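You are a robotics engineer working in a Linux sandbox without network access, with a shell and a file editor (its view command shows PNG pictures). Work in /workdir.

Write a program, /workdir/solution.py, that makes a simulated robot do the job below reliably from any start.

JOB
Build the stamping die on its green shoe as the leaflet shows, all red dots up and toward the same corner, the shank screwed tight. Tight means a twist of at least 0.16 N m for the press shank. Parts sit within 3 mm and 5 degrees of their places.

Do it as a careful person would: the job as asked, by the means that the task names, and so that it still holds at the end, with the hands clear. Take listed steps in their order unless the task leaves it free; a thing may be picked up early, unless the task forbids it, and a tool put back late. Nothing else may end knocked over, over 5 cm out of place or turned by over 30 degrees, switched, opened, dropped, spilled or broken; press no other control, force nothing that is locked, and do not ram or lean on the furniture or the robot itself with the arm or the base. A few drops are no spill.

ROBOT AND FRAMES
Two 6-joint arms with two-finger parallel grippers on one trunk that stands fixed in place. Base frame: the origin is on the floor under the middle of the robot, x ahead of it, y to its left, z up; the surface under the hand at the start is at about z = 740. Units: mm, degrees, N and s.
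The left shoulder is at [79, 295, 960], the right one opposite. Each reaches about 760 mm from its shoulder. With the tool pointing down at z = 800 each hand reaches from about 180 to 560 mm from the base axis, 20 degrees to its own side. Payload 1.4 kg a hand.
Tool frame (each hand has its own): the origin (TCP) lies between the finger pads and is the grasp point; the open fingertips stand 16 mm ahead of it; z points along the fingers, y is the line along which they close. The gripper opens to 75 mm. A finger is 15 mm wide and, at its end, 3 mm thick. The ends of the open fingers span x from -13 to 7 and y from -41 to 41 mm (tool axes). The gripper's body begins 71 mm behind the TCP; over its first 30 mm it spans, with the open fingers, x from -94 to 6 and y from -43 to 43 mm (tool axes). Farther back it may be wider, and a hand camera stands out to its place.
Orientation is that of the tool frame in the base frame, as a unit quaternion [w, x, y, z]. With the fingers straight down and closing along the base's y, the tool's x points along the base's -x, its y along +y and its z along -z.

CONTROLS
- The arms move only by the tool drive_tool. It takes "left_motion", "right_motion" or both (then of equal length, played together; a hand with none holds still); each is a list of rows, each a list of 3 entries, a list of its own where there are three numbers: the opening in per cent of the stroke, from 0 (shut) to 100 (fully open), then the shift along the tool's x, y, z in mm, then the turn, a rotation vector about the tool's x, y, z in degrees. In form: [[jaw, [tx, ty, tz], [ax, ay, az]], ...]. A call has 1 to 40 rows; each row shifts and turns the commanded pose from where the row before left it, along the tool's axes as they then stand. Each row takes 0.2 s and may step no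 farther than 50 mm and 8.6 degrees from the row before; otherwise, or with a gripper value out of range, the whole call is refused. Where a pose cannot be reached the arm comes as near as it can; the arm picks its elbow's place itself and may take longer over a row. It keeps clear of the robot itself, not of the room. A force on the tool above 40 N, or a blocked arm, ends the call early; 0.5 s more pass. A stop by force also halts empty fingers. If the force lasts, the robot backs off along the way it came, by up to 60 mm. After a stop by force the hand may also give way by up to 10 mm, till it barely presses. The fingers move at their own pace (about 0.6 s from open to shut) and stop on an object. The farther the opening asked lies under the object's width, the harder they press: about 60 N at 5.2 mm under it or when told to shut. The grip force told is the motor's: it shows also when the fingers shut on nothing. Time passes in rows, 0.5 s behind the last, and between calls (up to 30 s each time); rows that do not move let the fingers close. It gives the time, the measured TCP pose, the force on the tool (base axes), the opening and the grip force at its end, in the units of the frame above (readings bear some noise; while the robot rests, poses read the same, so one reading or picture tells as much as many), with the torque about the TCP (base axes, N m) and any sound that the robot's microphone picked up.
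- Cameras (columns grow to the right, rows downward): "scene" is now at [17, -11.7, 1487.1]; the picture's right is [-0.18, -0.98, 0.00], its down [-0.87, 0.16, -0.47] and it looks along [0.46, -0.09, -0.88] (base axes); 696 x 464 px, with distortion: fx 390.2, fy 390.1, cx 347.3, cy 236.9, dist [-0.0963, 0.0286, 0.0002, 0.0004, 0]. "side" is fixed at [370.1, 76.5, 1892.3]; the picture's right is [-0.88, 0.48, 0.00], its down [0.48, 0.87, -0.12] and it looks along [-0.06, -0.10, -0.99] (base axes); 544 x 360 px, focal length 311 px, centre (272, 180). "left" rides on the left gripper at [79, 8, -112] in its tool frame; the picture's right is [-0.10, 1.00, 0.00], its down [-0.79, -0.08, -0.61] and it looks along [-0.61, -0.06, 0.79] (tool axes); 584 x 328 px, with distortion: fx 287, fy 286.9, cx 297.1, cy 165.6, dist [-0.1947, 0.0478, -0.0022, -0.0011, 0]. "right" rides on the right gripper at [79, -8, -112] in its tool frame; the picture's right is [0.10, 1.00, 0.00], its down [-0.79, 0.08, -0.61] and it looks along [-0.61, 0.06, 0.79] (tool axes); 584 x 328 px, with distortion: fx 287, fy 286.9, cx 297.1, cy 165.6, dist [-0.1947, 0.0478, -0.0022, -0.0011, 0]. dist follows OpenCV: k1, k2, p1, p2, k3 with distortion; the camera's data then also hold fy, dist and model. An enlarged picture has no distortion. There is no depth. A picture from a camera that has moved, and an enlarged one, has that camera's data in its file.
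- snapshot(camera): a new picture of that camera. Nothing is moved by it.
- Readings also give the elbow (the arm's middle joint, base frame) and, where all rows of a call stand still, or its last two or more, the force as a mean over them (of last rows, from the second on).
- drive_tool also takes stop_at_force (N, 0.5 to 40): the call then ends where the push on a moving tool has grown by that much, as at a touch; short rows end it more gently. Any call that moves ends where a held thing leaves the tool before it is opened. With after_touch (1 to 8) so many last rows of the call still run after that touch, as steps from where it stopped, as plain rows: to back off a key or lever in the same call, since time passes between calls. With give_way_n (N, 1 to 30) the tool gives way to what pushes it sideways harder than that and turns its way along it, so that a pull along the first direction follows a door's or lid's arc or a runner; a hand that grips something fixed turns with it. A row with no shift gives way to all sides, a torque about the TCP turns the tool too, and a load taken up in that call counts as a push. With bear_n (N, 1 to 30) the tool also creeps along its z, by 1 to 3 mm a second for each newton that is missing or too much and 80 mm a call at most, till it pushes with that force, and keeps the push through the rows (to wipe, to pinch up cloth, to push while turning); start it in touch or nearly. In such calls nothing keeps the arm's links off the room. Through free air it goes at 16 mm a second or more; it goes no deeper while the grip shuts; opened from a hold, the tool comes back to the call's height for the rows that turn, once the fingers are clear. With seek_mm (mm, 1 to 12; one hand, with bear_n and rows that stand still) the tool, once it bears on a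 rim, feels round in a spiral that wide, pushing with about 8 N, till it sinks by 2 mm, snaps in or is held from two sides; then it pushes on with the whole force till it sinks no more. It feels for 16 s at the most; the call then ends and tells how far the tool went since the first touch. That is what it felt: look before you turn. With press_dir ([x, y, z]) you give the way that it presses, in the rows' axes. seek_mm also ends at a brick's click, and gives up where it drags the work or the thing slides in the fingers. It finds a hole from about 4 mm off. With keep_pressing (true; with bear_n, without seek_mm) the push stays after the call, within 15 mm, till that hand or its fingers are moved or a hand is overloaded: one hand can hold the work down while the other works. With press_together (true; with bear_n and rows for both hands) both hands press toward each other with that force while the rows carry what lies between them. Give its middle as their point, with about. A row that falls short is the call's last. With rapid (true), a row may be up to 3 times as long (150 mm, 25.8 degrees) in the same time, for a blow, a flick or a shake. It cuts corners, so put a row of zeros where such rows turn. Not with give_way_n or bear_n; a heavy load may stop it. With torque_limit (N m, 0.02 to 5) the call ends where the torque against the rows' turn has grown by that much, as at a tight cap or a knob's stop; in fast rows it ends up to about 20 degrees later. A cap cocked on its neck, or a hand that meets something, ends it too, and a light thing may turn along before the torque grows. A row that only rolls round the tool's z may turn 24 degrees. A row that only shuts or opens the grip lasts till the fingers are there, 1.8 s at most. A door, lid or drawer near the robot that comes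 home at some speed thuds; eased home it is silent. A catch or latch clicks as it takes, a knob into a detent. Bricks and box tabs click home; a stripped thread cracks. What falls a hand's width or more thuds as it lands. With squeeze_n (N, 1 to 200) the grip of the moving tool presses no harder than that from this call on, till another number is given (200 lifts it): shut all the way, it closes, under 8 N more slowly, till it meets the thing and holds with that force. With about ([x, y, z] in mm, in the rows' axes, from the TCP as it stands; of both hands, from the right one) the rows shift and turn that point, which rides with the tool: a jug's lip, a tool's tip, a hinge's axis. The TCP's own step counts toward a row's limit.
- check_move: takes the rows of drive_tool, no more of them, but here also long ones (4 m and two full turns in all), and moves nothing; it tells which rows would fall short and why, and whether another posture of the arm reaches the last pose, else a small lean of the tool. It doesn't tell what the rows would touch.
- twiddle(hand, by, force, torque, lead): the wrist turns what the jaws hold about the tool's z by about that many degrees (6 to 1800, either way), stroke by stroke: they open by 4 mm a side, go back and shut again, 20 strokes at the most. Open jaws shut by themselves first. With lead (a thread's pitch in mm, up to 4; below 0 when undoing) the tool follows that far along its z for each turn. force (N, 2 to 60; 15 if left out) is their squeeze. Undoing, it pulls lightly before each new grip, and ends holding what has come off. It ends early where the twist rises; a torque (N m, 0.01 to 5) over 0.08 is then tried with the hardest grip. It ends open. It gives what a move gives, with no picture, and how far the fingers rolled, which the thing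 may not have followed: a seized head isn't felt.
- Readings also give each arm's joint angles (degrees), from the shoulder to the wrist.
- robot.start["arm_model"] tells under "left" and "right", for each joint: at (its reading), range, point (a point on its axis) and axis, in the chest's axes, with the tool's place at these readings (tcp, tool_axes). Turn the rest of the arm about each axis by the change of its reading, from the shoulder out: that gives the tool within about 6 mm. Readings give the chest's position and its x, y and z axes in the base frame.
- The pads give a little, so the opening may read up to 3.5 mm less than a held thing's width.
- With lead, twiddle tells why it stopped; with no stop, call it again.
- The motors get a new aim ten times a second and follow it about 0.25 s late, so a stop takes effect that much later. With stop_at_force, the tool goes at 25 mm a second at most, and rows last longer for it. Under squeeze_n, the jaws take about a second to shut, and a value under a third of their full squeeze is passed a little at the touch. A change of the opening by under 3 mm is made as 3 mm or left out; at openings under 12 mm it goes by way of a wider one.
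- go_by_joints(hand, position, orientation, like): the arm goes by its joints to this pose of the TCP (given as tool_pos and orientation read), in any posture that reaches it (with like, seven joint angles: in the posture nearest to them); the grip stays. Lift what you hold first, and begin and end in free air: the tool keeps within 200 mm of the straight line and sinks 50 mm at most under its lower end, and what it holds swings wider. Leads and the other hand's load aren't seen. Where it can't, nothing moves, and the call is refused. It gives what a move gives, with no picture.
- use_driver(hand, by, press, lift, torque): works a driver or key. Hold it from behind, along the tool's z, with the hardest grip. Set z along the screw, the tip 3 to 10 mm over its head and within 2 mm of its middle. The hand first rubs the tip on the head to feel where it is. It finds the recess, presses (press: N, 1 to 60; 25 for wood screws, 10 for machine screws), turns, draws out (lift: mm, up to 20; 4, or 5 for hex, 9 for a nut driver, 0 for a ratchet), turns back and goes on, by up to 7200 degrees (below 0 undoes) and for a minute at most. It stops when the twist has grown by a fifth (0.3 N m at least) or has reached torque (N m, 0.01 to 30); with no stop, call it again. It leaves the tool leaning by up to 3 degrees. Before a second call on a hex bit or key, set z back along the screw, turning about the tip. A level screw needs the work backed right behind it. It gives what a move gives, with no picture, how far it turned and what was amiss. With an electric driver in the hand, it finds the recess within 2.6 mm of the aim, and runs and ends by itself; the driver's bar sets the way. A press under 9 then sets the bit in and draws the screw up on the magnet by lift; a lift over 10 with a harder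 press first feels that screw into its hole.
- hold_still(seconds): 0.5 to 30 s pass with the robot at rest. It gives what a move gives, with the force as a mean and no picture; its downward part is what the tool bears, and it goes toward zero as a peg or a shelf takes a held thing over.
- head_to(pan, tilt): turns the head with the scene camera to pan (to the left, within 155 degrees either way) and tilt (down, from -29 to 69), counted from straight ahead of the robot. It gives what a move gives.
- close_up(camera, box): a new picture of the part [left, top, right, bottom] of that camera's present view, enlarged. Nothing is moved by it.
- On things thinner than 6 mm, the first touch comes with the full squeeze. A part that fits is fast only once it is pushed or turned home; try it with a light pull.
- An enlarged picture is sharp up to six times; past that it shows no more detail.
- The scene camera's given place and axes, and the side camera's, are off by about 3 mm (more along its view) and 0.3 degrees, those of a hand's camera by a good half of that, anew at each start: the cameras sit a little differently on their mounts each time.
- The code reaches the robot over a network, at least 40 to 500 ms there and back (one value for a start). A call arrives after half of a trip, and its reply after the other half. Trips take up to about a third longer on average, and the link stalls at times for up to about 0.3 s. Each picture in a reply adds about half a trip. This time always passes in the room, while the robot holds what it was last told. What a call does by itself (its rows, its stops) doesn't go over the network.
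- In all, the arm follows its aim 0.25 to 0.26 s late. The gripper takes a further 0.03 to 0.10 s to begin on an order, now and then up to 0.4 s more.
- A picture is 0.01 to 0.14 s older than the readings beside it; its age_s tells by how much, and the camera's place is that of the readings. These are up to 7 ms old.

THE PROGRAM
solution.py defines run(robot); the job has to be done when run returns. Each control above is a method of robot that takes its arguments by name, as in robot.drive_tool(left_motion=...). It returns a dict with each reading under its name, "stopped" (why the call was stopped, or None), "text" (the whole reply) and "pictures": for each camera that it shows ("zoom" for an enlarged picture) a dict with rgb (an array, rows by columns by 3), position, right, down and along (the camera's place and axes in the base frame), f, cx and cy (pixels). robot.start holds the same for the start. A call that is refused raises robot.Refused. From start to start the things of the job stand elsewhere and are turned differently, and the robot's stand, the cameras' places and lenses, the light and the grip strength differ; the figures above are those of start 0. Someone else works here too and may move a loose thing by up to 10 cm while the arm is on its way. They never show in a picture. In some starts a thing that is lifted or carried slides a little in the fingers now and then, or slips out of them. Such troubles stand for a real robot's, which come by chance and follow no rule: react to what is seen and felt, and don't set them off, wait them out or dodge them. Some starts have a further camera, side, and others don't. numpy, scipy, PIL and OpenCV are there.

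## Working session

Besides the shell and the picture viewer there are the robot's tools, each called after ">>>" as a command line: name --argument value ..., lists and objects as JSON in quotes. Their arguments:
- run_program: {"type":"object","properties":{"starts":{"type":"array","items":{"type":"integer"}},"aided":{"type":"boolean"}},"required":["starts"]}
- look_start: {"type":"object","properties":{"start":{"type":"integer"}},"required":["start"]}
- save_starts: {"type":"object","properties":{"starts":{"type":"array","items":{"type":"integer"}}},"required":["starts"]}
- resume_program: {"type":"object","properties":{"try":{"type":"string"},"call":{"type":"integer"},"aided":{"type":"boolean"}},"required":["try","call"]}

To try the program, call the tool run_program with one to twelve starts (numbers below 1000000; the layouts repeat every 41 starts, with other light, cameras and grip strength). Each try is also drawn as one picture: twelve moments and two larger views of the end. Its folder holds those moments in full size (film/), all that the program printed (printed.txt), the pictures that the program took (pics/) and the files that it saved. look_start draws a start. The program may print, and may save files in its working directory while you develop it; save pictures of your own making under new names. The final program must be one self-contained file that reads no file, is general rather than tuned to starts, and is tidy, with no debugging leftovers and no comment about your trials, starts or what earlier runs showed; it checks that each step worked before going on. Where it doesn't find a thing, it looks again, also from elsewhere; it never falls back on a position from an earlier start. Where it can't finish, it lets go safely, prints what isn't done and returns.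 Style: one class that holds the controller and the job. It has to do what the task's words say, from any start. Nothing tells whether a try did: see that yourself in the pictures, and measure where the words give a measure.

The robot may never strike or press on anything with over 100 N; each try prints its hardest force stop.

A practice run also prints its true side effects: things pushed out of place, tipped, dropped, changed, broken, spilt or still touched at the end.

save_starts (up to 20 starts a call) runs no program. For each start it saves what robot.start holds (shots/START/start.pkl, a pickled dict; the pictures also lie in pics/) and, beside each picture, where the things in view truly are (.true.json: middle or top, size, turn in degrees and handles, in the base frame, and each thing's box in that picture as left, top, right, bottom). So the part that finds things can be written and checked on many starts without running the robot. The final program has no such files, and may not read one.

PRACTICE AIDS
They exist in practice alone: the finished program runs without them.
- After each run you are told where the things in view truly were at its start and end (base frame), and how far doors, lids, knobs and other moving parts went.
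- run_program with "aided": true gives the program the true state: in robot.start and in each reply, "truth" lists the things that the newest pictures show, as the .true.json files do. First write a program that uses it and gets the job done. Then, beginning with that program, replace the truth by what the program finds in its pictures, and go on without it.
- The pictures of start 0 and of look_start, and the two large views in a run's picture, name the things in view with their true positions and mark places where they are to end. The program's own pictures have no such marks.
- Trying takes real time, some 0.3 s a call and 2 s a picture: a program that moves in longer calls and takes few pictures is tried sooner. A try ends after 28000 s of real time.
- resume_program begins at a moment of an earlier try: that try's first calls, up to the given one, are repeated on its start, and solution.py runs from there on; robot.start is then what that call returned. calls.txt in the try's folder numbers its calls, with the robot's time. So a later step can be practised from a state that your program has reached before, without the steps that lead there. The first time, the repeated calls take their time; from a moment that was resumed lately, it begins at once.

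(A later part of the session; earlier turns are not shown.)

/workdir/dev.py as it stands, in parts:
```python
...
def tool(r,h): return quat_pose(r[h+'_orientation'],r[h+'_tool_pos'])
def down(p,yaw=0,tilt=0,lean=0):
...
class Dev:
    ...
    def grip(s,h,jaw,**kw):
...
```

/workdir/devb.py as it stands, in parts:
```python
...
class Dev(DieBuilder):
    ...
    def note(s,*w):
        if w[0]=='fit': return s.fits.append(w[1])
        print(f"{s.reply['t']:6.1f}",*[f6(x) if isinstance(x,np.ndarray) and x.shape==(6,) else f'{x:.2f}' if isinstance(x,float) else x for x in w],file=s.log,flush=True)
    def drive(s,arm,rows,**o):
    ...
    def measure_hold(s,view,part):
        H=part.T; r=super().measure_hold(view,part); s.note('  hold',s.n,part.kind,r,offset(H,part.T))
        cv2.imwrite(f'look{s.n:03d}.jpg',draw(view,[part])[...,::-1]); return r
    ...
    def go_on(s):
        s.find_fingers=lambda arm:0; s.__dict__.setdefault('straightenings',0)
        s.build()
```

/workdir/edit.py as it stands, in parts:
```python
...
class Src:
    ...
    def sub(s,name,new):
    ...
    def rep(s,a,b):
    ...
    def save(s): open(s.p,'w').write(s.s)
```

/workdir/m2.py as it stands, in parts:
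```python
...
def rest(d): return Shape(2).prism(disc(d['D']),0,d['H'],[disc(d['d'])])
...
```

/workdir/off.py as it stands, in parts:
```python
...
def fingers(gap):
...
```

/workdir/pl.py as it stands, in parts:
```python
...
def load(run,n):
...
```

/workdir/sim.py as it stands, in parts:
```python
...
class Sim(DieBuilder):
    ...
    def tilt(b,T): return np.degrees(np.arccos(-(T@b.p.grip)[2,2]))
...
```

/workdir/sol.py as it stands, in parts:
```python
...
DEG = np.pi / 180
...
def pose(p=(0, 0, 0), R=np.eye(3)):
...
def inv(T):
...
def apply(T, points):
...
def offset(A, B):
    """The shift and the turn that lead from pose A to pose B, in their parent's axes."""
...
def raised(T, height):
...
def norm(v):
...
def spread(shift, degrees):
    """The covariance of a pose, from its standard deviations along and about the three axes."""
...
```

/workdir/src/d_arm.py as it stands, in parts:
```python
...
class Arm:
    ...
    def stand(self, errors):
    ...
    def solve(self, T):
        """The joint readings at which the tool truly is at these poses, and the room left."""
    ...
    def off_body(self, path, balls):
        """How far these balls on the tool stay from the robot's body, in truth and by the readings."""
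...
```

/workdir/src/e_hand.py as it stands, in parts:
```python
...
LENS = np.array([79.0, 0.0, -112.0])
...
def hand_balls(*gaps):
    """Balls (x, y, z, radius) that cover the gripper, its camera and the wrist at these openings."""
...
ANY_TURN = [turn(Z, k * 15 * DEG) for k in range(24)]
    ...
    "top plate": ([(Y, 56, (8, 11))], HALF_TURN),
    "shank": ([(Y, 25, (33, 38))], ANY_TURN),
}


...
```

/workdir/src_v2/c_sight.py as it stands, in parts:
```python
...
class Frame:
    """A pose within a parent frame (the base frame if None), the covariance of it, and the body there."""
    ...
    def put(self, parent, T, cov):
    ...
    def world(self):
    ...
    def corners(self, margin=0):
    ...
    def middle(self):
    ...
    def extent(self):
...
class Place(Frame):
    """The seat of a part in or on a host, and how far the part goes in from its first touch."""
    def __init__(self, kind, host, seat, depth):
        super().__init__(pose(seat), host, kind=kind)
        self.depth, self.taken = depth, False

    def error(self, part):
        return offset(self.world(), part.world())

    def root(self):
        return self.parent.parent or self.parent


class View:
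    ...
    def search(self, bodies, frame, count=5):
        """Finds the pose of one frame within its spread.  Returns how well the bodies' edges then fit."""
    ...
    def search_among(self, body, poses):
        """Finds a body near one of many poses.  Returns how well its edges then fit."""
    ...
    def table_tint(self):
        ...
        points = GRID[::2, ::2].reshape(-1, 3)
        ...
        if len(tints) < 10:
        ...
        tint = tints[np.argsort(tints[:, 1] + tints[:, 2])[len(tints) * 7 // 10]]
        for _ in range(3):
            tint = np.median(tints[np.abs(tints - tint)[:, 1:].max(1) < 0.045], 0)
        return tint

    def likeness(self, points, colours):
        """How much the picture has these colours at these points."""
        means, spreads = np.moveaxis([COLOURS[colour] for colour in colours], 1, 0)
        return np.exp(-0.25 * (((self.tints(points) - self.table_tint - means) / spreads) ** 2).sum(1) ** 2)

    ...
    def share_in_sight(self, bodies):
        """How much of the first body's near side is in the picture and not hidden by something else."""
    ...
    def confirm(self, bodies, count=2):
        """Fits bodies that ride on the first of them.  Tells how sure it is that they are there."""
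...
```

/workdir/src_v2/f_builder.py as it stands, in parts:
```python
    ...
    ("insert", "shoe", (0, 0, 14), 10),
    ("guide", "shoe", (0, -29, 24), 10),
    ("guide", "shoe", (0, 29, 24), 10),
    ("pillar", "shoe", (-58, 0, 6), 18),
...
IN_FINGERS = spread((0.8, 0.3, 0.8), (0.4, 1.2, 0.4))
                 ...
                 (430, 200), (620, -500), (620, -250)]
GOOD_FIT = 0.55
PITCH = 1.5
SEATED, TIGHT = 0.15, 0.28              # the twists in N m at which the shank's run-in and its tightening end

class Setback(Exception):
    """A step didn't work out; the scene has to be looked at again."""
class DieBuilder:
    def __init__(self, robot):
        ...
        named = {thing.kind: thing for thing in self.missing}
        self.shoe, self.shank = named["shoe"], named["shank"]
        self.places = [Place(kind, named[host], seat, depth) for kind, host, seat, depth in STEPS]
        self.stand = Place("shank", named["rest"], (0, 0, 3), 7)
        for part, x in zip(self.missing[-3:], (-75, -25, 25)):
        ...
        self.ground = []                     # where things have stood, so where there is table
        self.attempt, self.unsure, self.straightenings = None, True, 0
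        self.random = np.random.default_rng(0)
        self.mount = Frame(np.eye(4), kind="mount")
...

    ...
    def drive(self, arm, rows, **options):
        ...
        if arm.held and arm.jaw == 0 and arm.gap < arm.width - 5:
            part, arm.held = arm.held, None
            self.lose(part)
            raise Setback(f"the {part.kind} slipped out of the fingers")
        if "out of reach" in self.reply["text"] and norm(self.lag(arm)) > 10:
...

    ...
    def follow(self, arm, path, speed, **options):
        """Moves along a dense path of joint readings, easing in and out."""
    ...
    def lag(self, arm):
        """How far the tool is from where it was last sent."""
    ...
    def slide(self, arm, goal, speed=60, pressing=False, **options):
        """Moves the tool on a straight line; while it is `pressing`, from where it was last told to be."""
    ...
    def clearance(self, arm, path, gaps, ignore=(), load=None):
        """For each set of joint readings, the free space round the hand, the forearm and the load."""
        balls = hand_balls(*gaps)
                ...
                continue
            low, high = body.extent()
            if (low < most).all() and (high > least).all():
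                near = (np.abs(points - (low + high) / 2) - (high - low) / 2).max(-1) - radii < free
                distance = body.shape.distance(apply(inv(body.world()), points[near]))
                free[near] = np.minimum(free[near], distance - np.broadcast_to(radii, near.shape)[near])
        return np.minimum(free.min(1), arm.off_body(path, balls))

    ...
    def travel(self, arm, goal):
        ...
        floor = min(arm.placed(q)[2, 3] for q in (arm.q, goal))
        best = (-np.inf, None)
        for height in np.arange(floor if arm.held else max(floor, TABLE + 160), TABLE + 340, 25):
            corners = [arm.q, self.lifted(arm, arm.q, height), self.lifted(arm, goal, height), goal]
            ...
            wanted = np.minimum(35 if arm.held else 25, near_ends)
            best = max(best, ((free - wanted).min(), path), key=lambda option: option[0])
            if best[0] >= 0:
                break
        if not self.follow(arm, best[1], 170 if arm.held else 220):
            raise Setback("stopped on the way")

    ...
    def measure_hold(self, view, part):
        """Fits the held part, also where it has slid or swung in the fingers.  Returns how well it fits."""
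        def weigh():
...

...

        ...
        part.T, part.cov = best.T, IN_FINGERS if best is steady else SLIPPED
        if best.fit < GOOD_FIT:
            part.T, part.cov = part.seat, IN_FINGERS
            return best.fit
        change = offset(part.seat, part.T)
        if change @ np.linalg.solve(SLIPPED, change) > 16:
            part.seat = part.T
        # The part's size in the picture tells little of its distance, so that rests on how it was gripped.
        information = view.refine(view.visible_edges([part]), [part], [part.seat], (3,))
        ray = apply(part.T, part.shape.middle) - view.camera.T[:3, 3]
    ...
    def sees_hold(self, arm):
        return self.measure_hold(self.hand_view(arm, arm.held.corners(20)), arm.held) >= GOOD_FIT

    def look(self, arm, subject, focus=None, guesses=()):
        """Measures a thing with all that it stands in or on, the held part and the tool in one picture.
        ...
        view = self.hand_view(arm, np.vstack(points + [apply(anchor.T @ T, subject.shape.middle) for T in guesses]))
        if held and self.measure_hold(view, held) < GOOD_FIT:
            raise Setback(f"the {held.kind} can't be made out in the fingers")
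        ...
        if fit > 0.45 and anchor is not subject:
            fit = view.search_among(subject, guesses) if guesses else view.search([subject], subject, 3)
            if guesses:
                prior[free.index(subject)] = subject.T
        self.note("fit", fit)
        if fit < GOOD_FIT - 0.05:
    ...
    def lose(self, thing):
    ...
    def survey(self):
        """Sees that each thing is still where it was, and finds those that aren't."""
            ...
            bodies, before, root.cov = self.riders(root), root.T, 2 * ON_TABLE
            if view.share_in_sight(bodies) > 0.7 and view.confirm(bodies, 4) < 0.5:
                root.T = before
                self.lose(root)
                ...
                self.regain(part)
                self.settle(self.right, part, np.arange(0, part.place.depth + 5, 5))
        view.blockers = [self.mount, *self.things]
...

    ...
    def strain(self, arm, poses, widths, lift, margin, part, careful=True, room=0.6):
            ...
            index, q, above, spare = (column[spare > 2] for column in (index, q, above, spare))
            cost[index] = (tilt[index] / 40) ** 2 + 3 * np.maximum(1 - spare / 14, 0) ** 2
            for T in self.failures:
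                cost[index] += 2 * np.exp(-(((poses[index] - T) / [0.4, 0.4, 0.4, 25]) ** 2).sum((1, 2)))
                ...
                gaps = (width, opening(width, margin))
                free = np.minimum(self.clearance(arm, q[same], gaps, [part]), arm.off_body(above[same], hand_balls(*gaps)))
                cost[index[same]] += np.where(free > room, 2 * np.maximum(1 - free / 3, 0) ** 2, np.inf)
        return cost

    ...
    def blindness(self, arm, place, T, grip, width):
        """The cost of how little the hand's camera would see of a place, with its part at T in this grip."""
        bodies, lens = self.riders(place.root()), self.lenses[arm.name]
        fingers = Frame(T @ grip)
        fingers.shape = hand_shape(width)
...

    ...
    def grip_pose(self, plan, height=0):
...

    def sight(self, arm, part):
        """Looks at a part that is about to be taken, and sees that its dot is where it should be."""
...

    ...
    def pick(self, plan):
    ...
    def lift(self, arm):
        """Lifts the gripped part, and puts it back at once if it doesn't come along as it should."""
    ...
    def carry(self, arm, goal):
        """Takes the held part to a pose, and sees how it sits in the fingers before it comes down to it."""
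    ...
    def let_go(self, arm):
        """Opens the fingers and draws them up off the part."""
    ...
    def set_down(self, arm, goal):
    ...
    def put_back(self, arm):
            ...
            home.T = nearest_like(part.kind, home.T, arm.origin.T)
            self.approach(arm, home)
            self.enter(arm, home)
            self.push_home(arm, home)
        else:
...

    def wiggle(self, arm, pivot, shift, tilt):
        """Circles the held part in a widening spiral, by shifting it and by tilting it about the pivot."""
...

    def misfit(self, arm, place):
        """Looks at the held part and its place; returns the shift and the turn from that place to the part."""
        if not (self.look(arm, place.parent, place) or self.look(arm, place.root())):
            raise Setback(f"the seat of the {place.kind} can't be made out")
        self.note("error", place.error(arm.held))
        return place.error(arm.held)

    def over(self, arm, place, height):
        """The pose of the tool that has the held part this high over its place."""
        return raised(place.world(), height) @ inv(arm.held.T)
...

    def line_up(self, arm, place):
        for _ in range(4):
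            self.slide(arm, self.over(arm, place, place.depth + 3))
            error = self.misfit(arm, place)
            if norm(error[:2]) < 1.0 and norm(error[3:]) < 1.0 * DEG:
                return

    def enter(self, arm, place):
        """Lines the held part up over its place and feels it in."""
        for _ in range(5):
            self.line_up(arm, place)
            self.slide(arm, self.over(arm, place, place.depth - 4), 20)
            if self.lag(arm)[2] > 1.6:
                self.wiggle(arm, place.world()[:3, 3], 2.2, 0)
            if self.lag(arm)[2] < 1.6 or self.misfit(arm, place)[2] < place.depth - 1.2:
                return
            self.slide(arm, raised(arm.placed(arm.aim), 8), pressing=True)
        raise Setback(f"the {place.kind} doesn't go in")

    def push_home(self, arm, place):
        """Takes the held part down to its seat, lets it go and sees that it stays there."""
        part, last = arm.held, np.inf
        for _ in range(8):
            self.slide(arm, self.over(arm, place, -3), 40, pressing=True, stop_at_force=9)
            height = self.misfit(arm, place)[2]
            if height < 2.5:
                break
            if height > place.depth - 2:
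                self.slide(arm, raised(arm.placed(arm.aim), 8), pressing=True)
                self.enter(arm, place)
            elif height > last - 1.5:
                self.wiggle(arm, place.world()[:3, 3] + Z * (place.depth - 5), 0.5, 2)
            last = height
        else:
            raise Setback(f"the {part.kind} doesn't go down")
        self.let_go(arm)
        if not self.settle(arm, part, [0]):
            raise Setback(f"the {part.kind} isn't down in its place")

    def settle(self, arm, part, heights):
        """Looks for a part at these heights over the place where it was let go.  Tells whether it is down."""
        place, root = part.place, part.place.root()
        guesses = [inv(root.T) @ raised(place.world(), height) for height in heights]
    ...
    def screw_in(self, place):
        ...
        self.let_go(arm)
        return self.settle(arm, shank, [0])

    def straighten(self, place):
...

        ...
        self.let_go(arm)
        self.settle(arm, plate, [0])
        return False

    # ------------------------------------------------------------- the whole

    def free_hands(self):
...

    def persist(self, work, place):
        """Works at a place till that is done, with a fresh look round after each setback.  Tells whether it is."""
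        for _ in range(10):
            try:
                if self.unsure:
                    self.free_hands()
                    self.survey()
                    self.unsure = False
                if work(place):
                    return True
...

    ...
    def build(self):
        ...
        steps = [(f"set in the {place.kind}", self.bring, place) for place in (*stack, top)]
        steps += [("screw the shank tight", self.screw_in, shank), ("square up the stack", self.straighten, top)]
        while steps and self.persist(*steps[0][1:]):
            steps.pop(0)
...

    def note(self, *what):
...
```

```bash
cd /workdir && python3 - <<'E'
from edit import Src
s=Src('src/e_hand.py')
s.rep('''    "shank": ([(Y, 25, (33, 38))], ANY_TURN),
''','''    "shank": ([(Y, 25, (33, 38))], ANY_TURN),
    "rest": ([(Y, 40, (6, 7.5))], ANY_TURN),
''')
s.save()
s=Src('src/c_sight.py')
s.rep('''        self.depth, self.taken = depth, False
''','''        self.depth, self.taken = depth, False
        self.covered = self.shape.sizes[0] > 100    # whether the part, held over it, hides it from the hand
''')
s.rep('''    def root(self):
''','''    def foot_height(self, part):
        """How high over the seat the part's foot is, at its higher end."""
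        error = self.error(part)
        return error[2] + norm(error[3:5]) * 0.38 * self.shape.sizes[0]

    def root(self):
''')
s.save()
s=Src('src/f_builder.py')
s.rep('''(0, -29, 24), 10)''','''(0, -29, 24), 9)''')
s.rep('''(0, 29, 24), 10)''','''(0, 29, 24), 9)''')
s.rep('''        self.shoe, self.shank = named["shoe"], named["shank"]
''','''        self.shoe, self.shank, self.rest = named["shoe"], named["shank"], named["rest"]
''')
s.rep('''Place("shank", named["rest"], (0, 0, 3), 7)''','''Place("shank", self.rest, (0, 0, 3), 7)''')
s.rep('''        self.attempt, self.unsure, self.straightenings = None, True, 0
''','''        self.rest_home = self.rest.middle()
        self.attempt, self.unsure, self.dropped, self.straightenings = None, True, False, 0
''')
s.rep('''            part, arm.held = arm.held, None
            self.lose(part)
''','''            part, arm.held, self.dropped = arm.held, None, True
            self.lose(part)
''')
s.rep('''        """For each set of joint readings, the free space round the hand, the forearm and the load."""''',
'''        """For each set of joint readings, the free space round the hand, the forearm and the load.  The space under
        a thing counts as filled."""''')
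s.rep('''            low, high = body.extent()
            if (low < most).all() and (high > least).all():
                near = (np.abs(points - (low + high) / 2) - (high - low) / 2).max(-1) - radii < free
                distance = body.shape.distance(apply(inv(body.world()), points[near]))
                free[near] = np.minimum(free[near], distance - np.broadcast_to(radii, near.shape)[near])
''','''            low, high = body.extent()
            if (low < most)[:2].all() and (high > least).all():
                probes = np.maximum(points, (-np.inf, -np.inf, low[2]))
                near = (np.abs(probes - (low + high) / 2) - (high - low) / 2).max(-1) - radii < free
                free[near] = np.minimum(free[near], body.distance(probes[near]) - np.broadcast_to(radii, near.shape)[near])
''')
s.rep('''        best = (-np.inf, None)
''','''        best = (-np.inf,)
''')
s.rep('''            best = max(best, ((free - wanted).min(), path), key=lambda option: option[0])
            if best[0] >= 0:
                break
        if not self.follow(arm, best[1], 170 if arm.held else 220):
''','''            best = max(best, ((free - wanted).min(), path, free), key=lambda option: option[0])
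            if best[0] >= 0:
                break
        _, path, free = best
        if free[-1] < -3:
            raise Setback("there is no room for the hand")
        if not self.follow(arm, path, 170 if arm.held else 220, **(dict(stop_at_force=15) if free.min() < 1 else {})):
''')
s.rep('''swung in the fingers.  Returns how well it fits."""''','''swung in the fingers.  Tells whether it is made out."""''')
s.rep('''        if best.fit < GOOD_FIT:
            part.T, part.cov = part.seat, IN_FINGERS
            return best.fit
''','''        self.note("held", best.fit)
        if best.fit < GOOD_FIT:
            part.T, part.cov = part.seat, IN_FINGERS
            return steady.fit > GOOD_FIT - 0.08
''')
s.rep('''            part.seat = part.T
        return best.fit
''','''            part.seat = part.T
        return True
''')
s.rep('''arm.held.corners(20)), arm.held) >= GOOD_FIT''','''arm.held.corners(20)), arm.held)''')
s.rep('''        if held and self.measure_hold(view, held) < GOOD_FIT:''','''        if held and not self.measure_hold(view, held):''')
s.rep('''            fit = view.search_among(subject, guesses) if guesses else view.search([subject], subject, 3)
            if guesses:
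                prior[free.index(subject)] = subject.T
''','''            fit, expected = view.search([subject], subject, 3), subject.T
            if guesses and (other := view.search_among(subject, guesses)) > fit + 0.08:
                fit, prior[free.index(subject)] = other, subject.T
            else:
                subject.T = expected
''')
s.rep('''            if view.share_in_sight(bodies) > 0.7 and view.confirm(bodies, 4) < 0.5:
''','''            guests = [Frame(part.place.T, root, kind=part.kind) for part in self.missing
                      if part.place and part.place.parent is root]
            if view.share_in_sight(bodies) > 0.7 and all(view.confirm(bodies + more, 4) < 0.5 for more in ([], guests)):
''')
s.rep('''            cost[index] = (tilt[index] / 40) ** 2 + 3 * np.maximum(1 - spare / 14, 0) ** 2
''','''            over_mount = np.clip((190 - apply(poses[index], LENS[None])[:, 0, 0]) / 40, 0, 1)
            cost[index] = (tilt[index] / 40) ** 2 + 3 * np.maximum(1 - spare / 14, 0) ** 2 + over_mount
''')
s.rep('''                free = np.minimum(self.clearance(arm, q[same], gaps, [part]), arm.off_body(above[same], hand_balls(*gaps)))
''','''                off_body = np.minimum(*(arm.off_body(path[same], hand_balls(*gaps)) for path in (q, above)))
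                free = np.minimum(self.clearance(arm, q[same], gaps, [part]), np.maximum(off_body / 2, off_body - 10) - 1.5)
''')
s.rep('''        """The cost of how little the hand's camera would see of a place, with its part at T in this grip."""
''','''        """The cost of how little the hand's camera would see of a place, with its part at T in this grip."""
        T = T @ pose(ASIDE * place.covered * Y)
''')
s.rep('''GOOD_FIT = 0.55
''','''GOOD_FIT = 0.55
ASIDE = 45                              # how far to the side a plate is held while the die under it is measured
''')
s.rep('''        for _ in range(3):
            self.slide(arm, self.grip_pose(plan, rim + 6))
            self.sight(arm, part)
            if norm(offset(arm.tool.T, self.grip_pose(plan))[:2]) < 2:
                break
        if not self.slide(arm, self.grip_pose(plan), stop_at_force=15):
            raise Setback(f"the fingers met something at the {part.kind}")
''','''        for _ in range(3):
            self.feel_to(plan, rim + 6)
            self.sight(arm, part)
            if norm(offset(arm.tool.T, self.grip_pose(plan))[:2]) < 2:
                break
        self.feel_to(plan, 0)
''')
s.rep('''    def sight(self, arm, part):''','''    def feel_to(self, plan, height):
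        if not self.slide(plan.arm, self.grip_pose(plan, height), stop_at_force=15) or norm(self.lag(plan.arm)) > 9:
            raise Setback(f"the hand met something at the {plan.part.kind}")

    def sight(self, arm, part):''')
s.sub('misfit','''
    def misfit(self, arm, place):
        """Looks at the held part and at its place, unless that is covered.  Returns the shift and the turn from
        the place to the part."""
        if not (self.sees_hold(arm) if place.covered else self.look(arm, place.parent, place) or self.look(arm, place.root())):
            raise Setback(f"the {place.kind} can't be made out over its seat")
        self.note("error", place.error(arm.held))
        return place.error(arm.held)
''')
s.sub('approach','''
    def aside(self, arm, place):
        """The shift that takes the held part off a covered place, to the side with more room."""
        shifts = np.outer((-1, 1), place.world()[:3, 1]) * ASIDE * place.covered
        q, room = arm.solve(np.array([pose(1.3 * shift) @ self.over(arm, place, place.depth + 10) for shift in shifts]))
        return shifts[np.argmax(np.minimum(room, self.clearance(arm, q, (round(arm.gap),), load=arm.held)))]

    def sight_place(self, arm, place):
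        if not self.look(arm, place.root()):
            raise Setback(f"the {place.root().kind} isn't where it was")

    def approach(self, arm, place):
        """Carries the held part over its place."""
        self.attempt = self.over(arm, place, 0)
        self.carry(arm, pose(1.3 * self.aside(arm, place)) @ raised(place.world(), place.depth + 15))
        self.sight_place(arm, place)
        arm.held.place = place
''')
s.sub('line_up','''
    def line_up(self, arm, place):
        """Brings the held part close over its place.  A covered place is measured on the way in from the side."""
        if place.covered:
            shift = self.aside(arm, place)
            for share in (1.3, 1):
                self.slide(arm, pose(share * shift) @ self.over(arm, place, place.depth + 10))
            self.sight_place(arm, place)
            self.slide(arm, self.over(arm, place, place.depth + 8))
        for _ in range(4):
            self.slide(arm, self.over(arm, place, place.depth + 3))
            error = self.misfit(arm, place)
            if norm(error[:2]) < 1.0 and norm(error[3:]) < 1.0 * DEG:
                return

    def back_out(self, arm, place):
        self.slide(arm, self.over(arm, place, place.depth + 4 + 6 * place.covered), 30, pressing=True)

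    def dips_in(self, arm, place, pressing):
        """Lowers the held part a little way into its place, and tells whether all of its foot has gone in."""
        self.slide(arm, self.over(arm, place, place.depth - 5), 20, pressing)
        self.misfit(arm, place)
        return place.foot_height(arm.held) < place.depth - 1.7
''')
s.sub('enter','''
    def enter(self, arm, place):
        """Lines the held part up over its place and feels it in."""
        for _ in range(6):
            self.line_up(arm, place)
            if self.dips_in(arm, place, False):
                return
            self.wiggle(arm, place.world()[:3, 3], 2.2, 0)
            if self.dips_in(arm, place, True):
                return
            self.back_out(arm, place)
        raise Setback(f"the {place.kind} doesn't go in")
''')
s.sub('push_home','''
    def push_home(self, arm, place):
        """Takes the held part down to its seat, lets it go and sees that it stays there."""
        part, last, stalls = arm.held, np.inf, 0
        while True:
            self.slide(arm, self.over(arm, place, -3), 40, pressing=True, stop_at_force=9)
            height = self.misfit(arm, place)[2]
            if height < 2.5:
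                break
            stalls += height > last - 1.5
            if stalls > 3:
                raise Setback(f"the {part.kind} doesn't go down")
            if place.foot_height(part) > place.depth - 2:
                self.back_out(arm, place)
                self.enter(arm, place)
            elif height > last - 1.5:
                self.slide(arm, self.over(arm, place, height - 2), 20, pressing=True)
                self.wiggle(arm, place.world()[:3, 3] + Z * (place.depth - 5), 0.5, 2)
            last = min(last, height)
        self.let_go(arm)
        if not self.settle(arm, part):
            raise Setback(f"the {part.kind} isn't down in its place")
''')
s.sub('settle','''
    def settle(self, arm, part, heights=()):
        """Looks for a part in the place where it was let go, or at these heights over it.  Tells whether it is down."""
        place, root = part.place, part.place.root()
        part.put(root, inv(root.T) @ place.world(), spread((0.6, 0.6, 1.1), (1.5, 1.5, 1)))
        if not self.look(arm, part, place, [raised(part.T, height) for height in heights]):
            self.lose(part)
            return False
        self.note("error", place.error(part))
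        play = 0.5 + part.T[2, 3] / 100
        part.cov = spread((play, play, 0.3), (0.3, 0.3, play))
        place.taken = place.error(part)[2] < 3
        part.built_in = place.taken and root is self.shoe
        if not place.taken:
            part.seat = part.T
        return place.taken
''')
s.rep('np.arange(0, part.place.depth + 5, 5))','np.arange(3, part.place.depth + 5, 3))')
s.rep('self.settle(arm, shank, [0])','self.settle(arm, shank)')
s.rep('self.settle(arm, plate, [0])','self.settle(arm, plate)')
s.rep('''    # ------------------------------------------------------------- the whole
''','''    def return_rest(self, place):
        """Puts the shank's rest back if a falling part has knocked it away.  Tells whether it is where it belongs."""
        way = (self.rest_home - self.rest.middle()) * [1, 1, 0]
        if norm(way) < 25:
            return True
        plan = self.plan(self.right, self.rest, self.rest.T, pose(way) @ self.rest.T)
        if self.rest not in self.things or not np.isfinite(plan.cost):
            raise Setback("the rest can't be put back")
        self.pick(plan)
        self.lift(plan.arm)
        self.set_down(plan.arm, pose(way) @ plan.start)
        return False

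    # ------------------------------------------------------------- the whole
''')
s.rep('''        for _ in range(10):
            try:
                if self.unsure:
                    self.free_hands()
                    self.survey()
                    self.unsure = False
''','''        for _ in range(16):
            try:
                if self.unsure:
                    self.recover()
''')
s.rep('''    def persist(self''','''    def recover(self):
        """Frees the hands and looks at everything anew.  Where someone else has moved the rest, there it belongs."""
        self.free_hands()
        before = self.rest.middle()
        self.survey()
        if not self.dropped:
            self.rest_home += self.rest.middle() - before
        self.unsure = self.dropped = False

    def persist(self''')
s.rep('''        steps += [("screw the shank tight", self.screw_in, shank), ("square up the stack", self.straighten, top)]
''','''        steps += [("screw the shank tight", self.screw_in, shank), ("square up the stack", self.straighten, top),
                  ("put the shank's rest back", self.return_rest, self.stand)]
''')
s.save()
s=Src('devb.py')
s.rep("if w[0]=='fit': return s.fits.append(w[1])","if w[0]=='fit': return s.fits.append(w[1])\n        if w[0]=='held': s.held=w[1]; return")
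s.rep("s.note('  hold',s.n,part.kind,r,","s.note('  hold',s.n,part.kind,s.held,")
s.rep("s.__dict__.setdefault('straightenings',0)","s.__dict__.setdefault('straightenings',0)\n        if not hasattr(s,'rest'): s.rest=s.stand.parent; s.rest_home=s.rest.middle(); s.dropped=False\n        for p in s.places+[s.stand]+[t.place for t in s.things+s.missing if t.place]: p.covered=p.shape.sizes[0]>100")
s.save()
E
python3 build.py; cat sim.py
```

```text
1931 lines
import sys,time,json,glob
from devb import *
LEAF={10:(744,-99,2),18:(748,-178,-6),3:(660,-255,1),13:(660,-36,0),1:(776,0,-11),2:(651,-168,1),4:(796,-281,-6),11:(830,-135,-6),12:(765,-55,-1),14:(641,-195,-11),16:(795,-59,2),7:(700,-156,4),0:(671,-254,1)}
class R: Refused=KeyError
START=pickle.load(open('shots/0/start.pkl','rb'))
class Sim(DieBuilder):
    def __init__(b,n,seed):
        r=R(); r.start=START; super().__init__(r); seen={}; rng=np.random.default_rng([n,seed]); b.out=[]
        for f in sorted(glob.glob(f'shots/{n}/pics/*.true.json')):
            for t in json.load(open(f))['things']: seen[(t['name'],tuple(t['centre']))]=t
        L=[t for t in seen.values() if t['name']!='leaflet']
        for t in L:
            k=KIND[t['name']]
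            if k in('pillar','round punch'): continue
            f=[m for m in b.missing if m.kind==k][0]; f.T=true_pose(t)
            if k=='shank': f.T=pose((*t['centre'][:2],0),rot(Z*rng.uniform(0,7)))@f.shape.resting(WAYS[k][0])
            b.regain(f)
        for f in [m for m in b.missing if m.kind=='block']: f.T=pose((543,-574,740),rot(Z*-92*DEG)); b.regain(f)
        for f in [m for m in b.missing if m.kind=='rest']: f.T=pose((380,-560,740)); b.regain(f)
        lf=b.missing[0]; x,y,a=LEAF.get(n,(790,-150,0)); lf.T=pose((x,y,0),rot(Z*a*DEG))@lf.shape.resting(WAYS['leaflet'][0]); b.regain(lf)
        b.ground=[np.array([(120,-760),(120,400),(800,400),(800,-760)])]
        if seed:
            for f in b.things:
                if f.parent is None and f.kind not in('leaflet','block','rest'):
                    for _ in range(60):
                        c=f.middle(); d=rng.uniform(-45,45,3)*[1,1,0]*(0.5 if f.kind=='shoe' else 1)
                        T=pose(d)@turn(Z,rng.uniform(0,7) if f.kind in('shoe','insert','guide','spring','shank','square punch') else rng.normal(0,0.3)+np.pi*rng.integers(2),c)@f.T
                        p=c+d
                        if b.standing_room(f,T[None])[0]>24 and apply(T,f.shape.edges[:,:3])[:,0].min()>160 and min(norm(p[:2]-a.base[:2]) for a in b.arms)<705: f.T=T; break
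        b.ground=[t.corners()[:,:2] for t in b.things if t.kind!='leaflet']
        for a in b.arms: a.errors=np.r_[rng.normal(0,[.7,1,.8,2.2,1.5,2])*DEG,np.zeros(6),rng.normal(0,[10,3,5]),np.zeros(3)]
    def note(b,*w): b.last=w
    def pick(b,plan): b.p=plan
    def lift(b,arm): pass
    approach=enter=lambda *a:0
    def tilt(b,T): return np.degrees(np.arccos(-(T@b.p.grip)[2,2]))
    def set_down(b,arm,goal):
        b.out[-1]+=f'{arm.name[0].upper()}{b.p.cost:.0f}>'; p=b.p.part; p.T,p.parent,p.seat,p.place=goal,None,None,None
    def drag(b,plan): b.out[-1]+=f'D{plan.cost:.0f}>'; plan.part.T=pose(plan.way)@plan.part.T
    def push_home(b,arm,place):
        p=b.p.part; root=place.root(); p.place=place; p.put(root,inv(root.T)@place.world(),ON_TABLE); place.taken=True; p.built_in=root is b.shoe
        b.out[-1]+=f'{b.p.cost:.1f}'+(f'/{b.tilt(b.p.goal):.0f}' if b.tilt(b.p.goal)>25 else '')
    def run(b):
        for place in b.places[:-1]+[b.stand]:
            b.out.append('')
            try:
                if not any(b.bring(place) for _ in range(5)): raise Setback()
            except Setback:
                p=[p for p in b.find(place.kind) if not p.built_in][0]
                g=np.isfinite(b.grip_costs(b.right,p,place.world(),place.depth+15,3)[0]).sum()
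                b.out[-1]+=f'FAIL[{place.kind} {p.middle()[:2].round()} goal {g}]'
                b.p=SimpleNamespace(part=p,cost=99,grip=pose(R=rot(Y*np.pi)),goal=np.eye(4)); b.push_home(0,place)
        p=b.plan_stroke(b.places[-1],False); b.out.append(f'| {p.cost:.1f}/{p.sweep/DEG:.0f}'+(' FAIL' if p.cost>99 else ''))
        if p.cost<99:
            b.p=p; b.places[-1].T=inv(b.places[-1].parent.world())@p.goal; b.out.append('('); b.push_home(0,b.places[-1])
            t=b.places[-2]; pl=b.places[-1].parent; p=b.plan(b.right,pl,pl.world(),t.world(),t); b.out.append(f') {p.cost:.1f}'+(' FAIL' if p.cost>99 else ''))
        return ' '.join(b.out)
def one(a):
    t=time.time()
    try: b=Sim(*a); r=b.run()
    except Exception: r=traceback.format_exc()[-400:]
    return f'{a[0]}.{a[1]} {r} {time.time()-t:.0f}s'
if __name__=='__main__':
    import multiprocessing as mp
    for r in mp.Pool(2).imap(one,[(n,int(s)) for s in sys.argv[1:] for n in range(20)]): print(r,flush=True)
```

```bash
cd /workdir && ls && wc -l src/*.py sol.py && cat res.sh
```

```text
__pycache__
build.py
c1.py
c2.py
c3.py
c4.py
cal.pkl
dev.py
devb.py
edit.py
hj.py
hp.py
kin.py
ko.py
ko2.py
lg.py
m1.py
m2.py
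m3.py
meas.py
mo.py
mont.py
o1.txt
o2.txt
off.py
off2.py
pics
pl.py
probe2.pkl
q1.py
q2.py
q3.py
q4.py
q5.py
q6.py
q7.py
q8.py
res.sh
runs
sc.py
se.py
shots
sim.py
sim1.txt
sol.py
solution.py
src
src_v1
src_v2
start0
sv.py
t1.py
t2.py
tmp_a.py
tools_list.py
v
vis.py
wrap_build.py
wrap_dev.py
    73 src/a_geometry.py
   254 src/b_shapes.py
   345 src/c_sight.py
   118 src/d_arm.py
   111 src/e_hand.py
  1030 src/f_builder.py
  1931 sol.py
  3862 total
#!/bin/bash
# res.sh RUN CALL : solution.py that resumes from a state ; no args: fresh dev wrapper
if [ -n "$1" ]; then A="b=Dev(robot,'$1/state$2.pkl')"; G=go_on; else A="b=Dev(robot)"; G=build; fi
cat > /workdir/solution.py <<EE
import sys
sys.path.insert(0,'/workdir')
from devb import *
def run(robot):
    $A
    try: b.$G()
    except Exception: b.note(traceback.format_exc()); print('EXC')
    b.note('real',time.time()-b.t0)
EE
```

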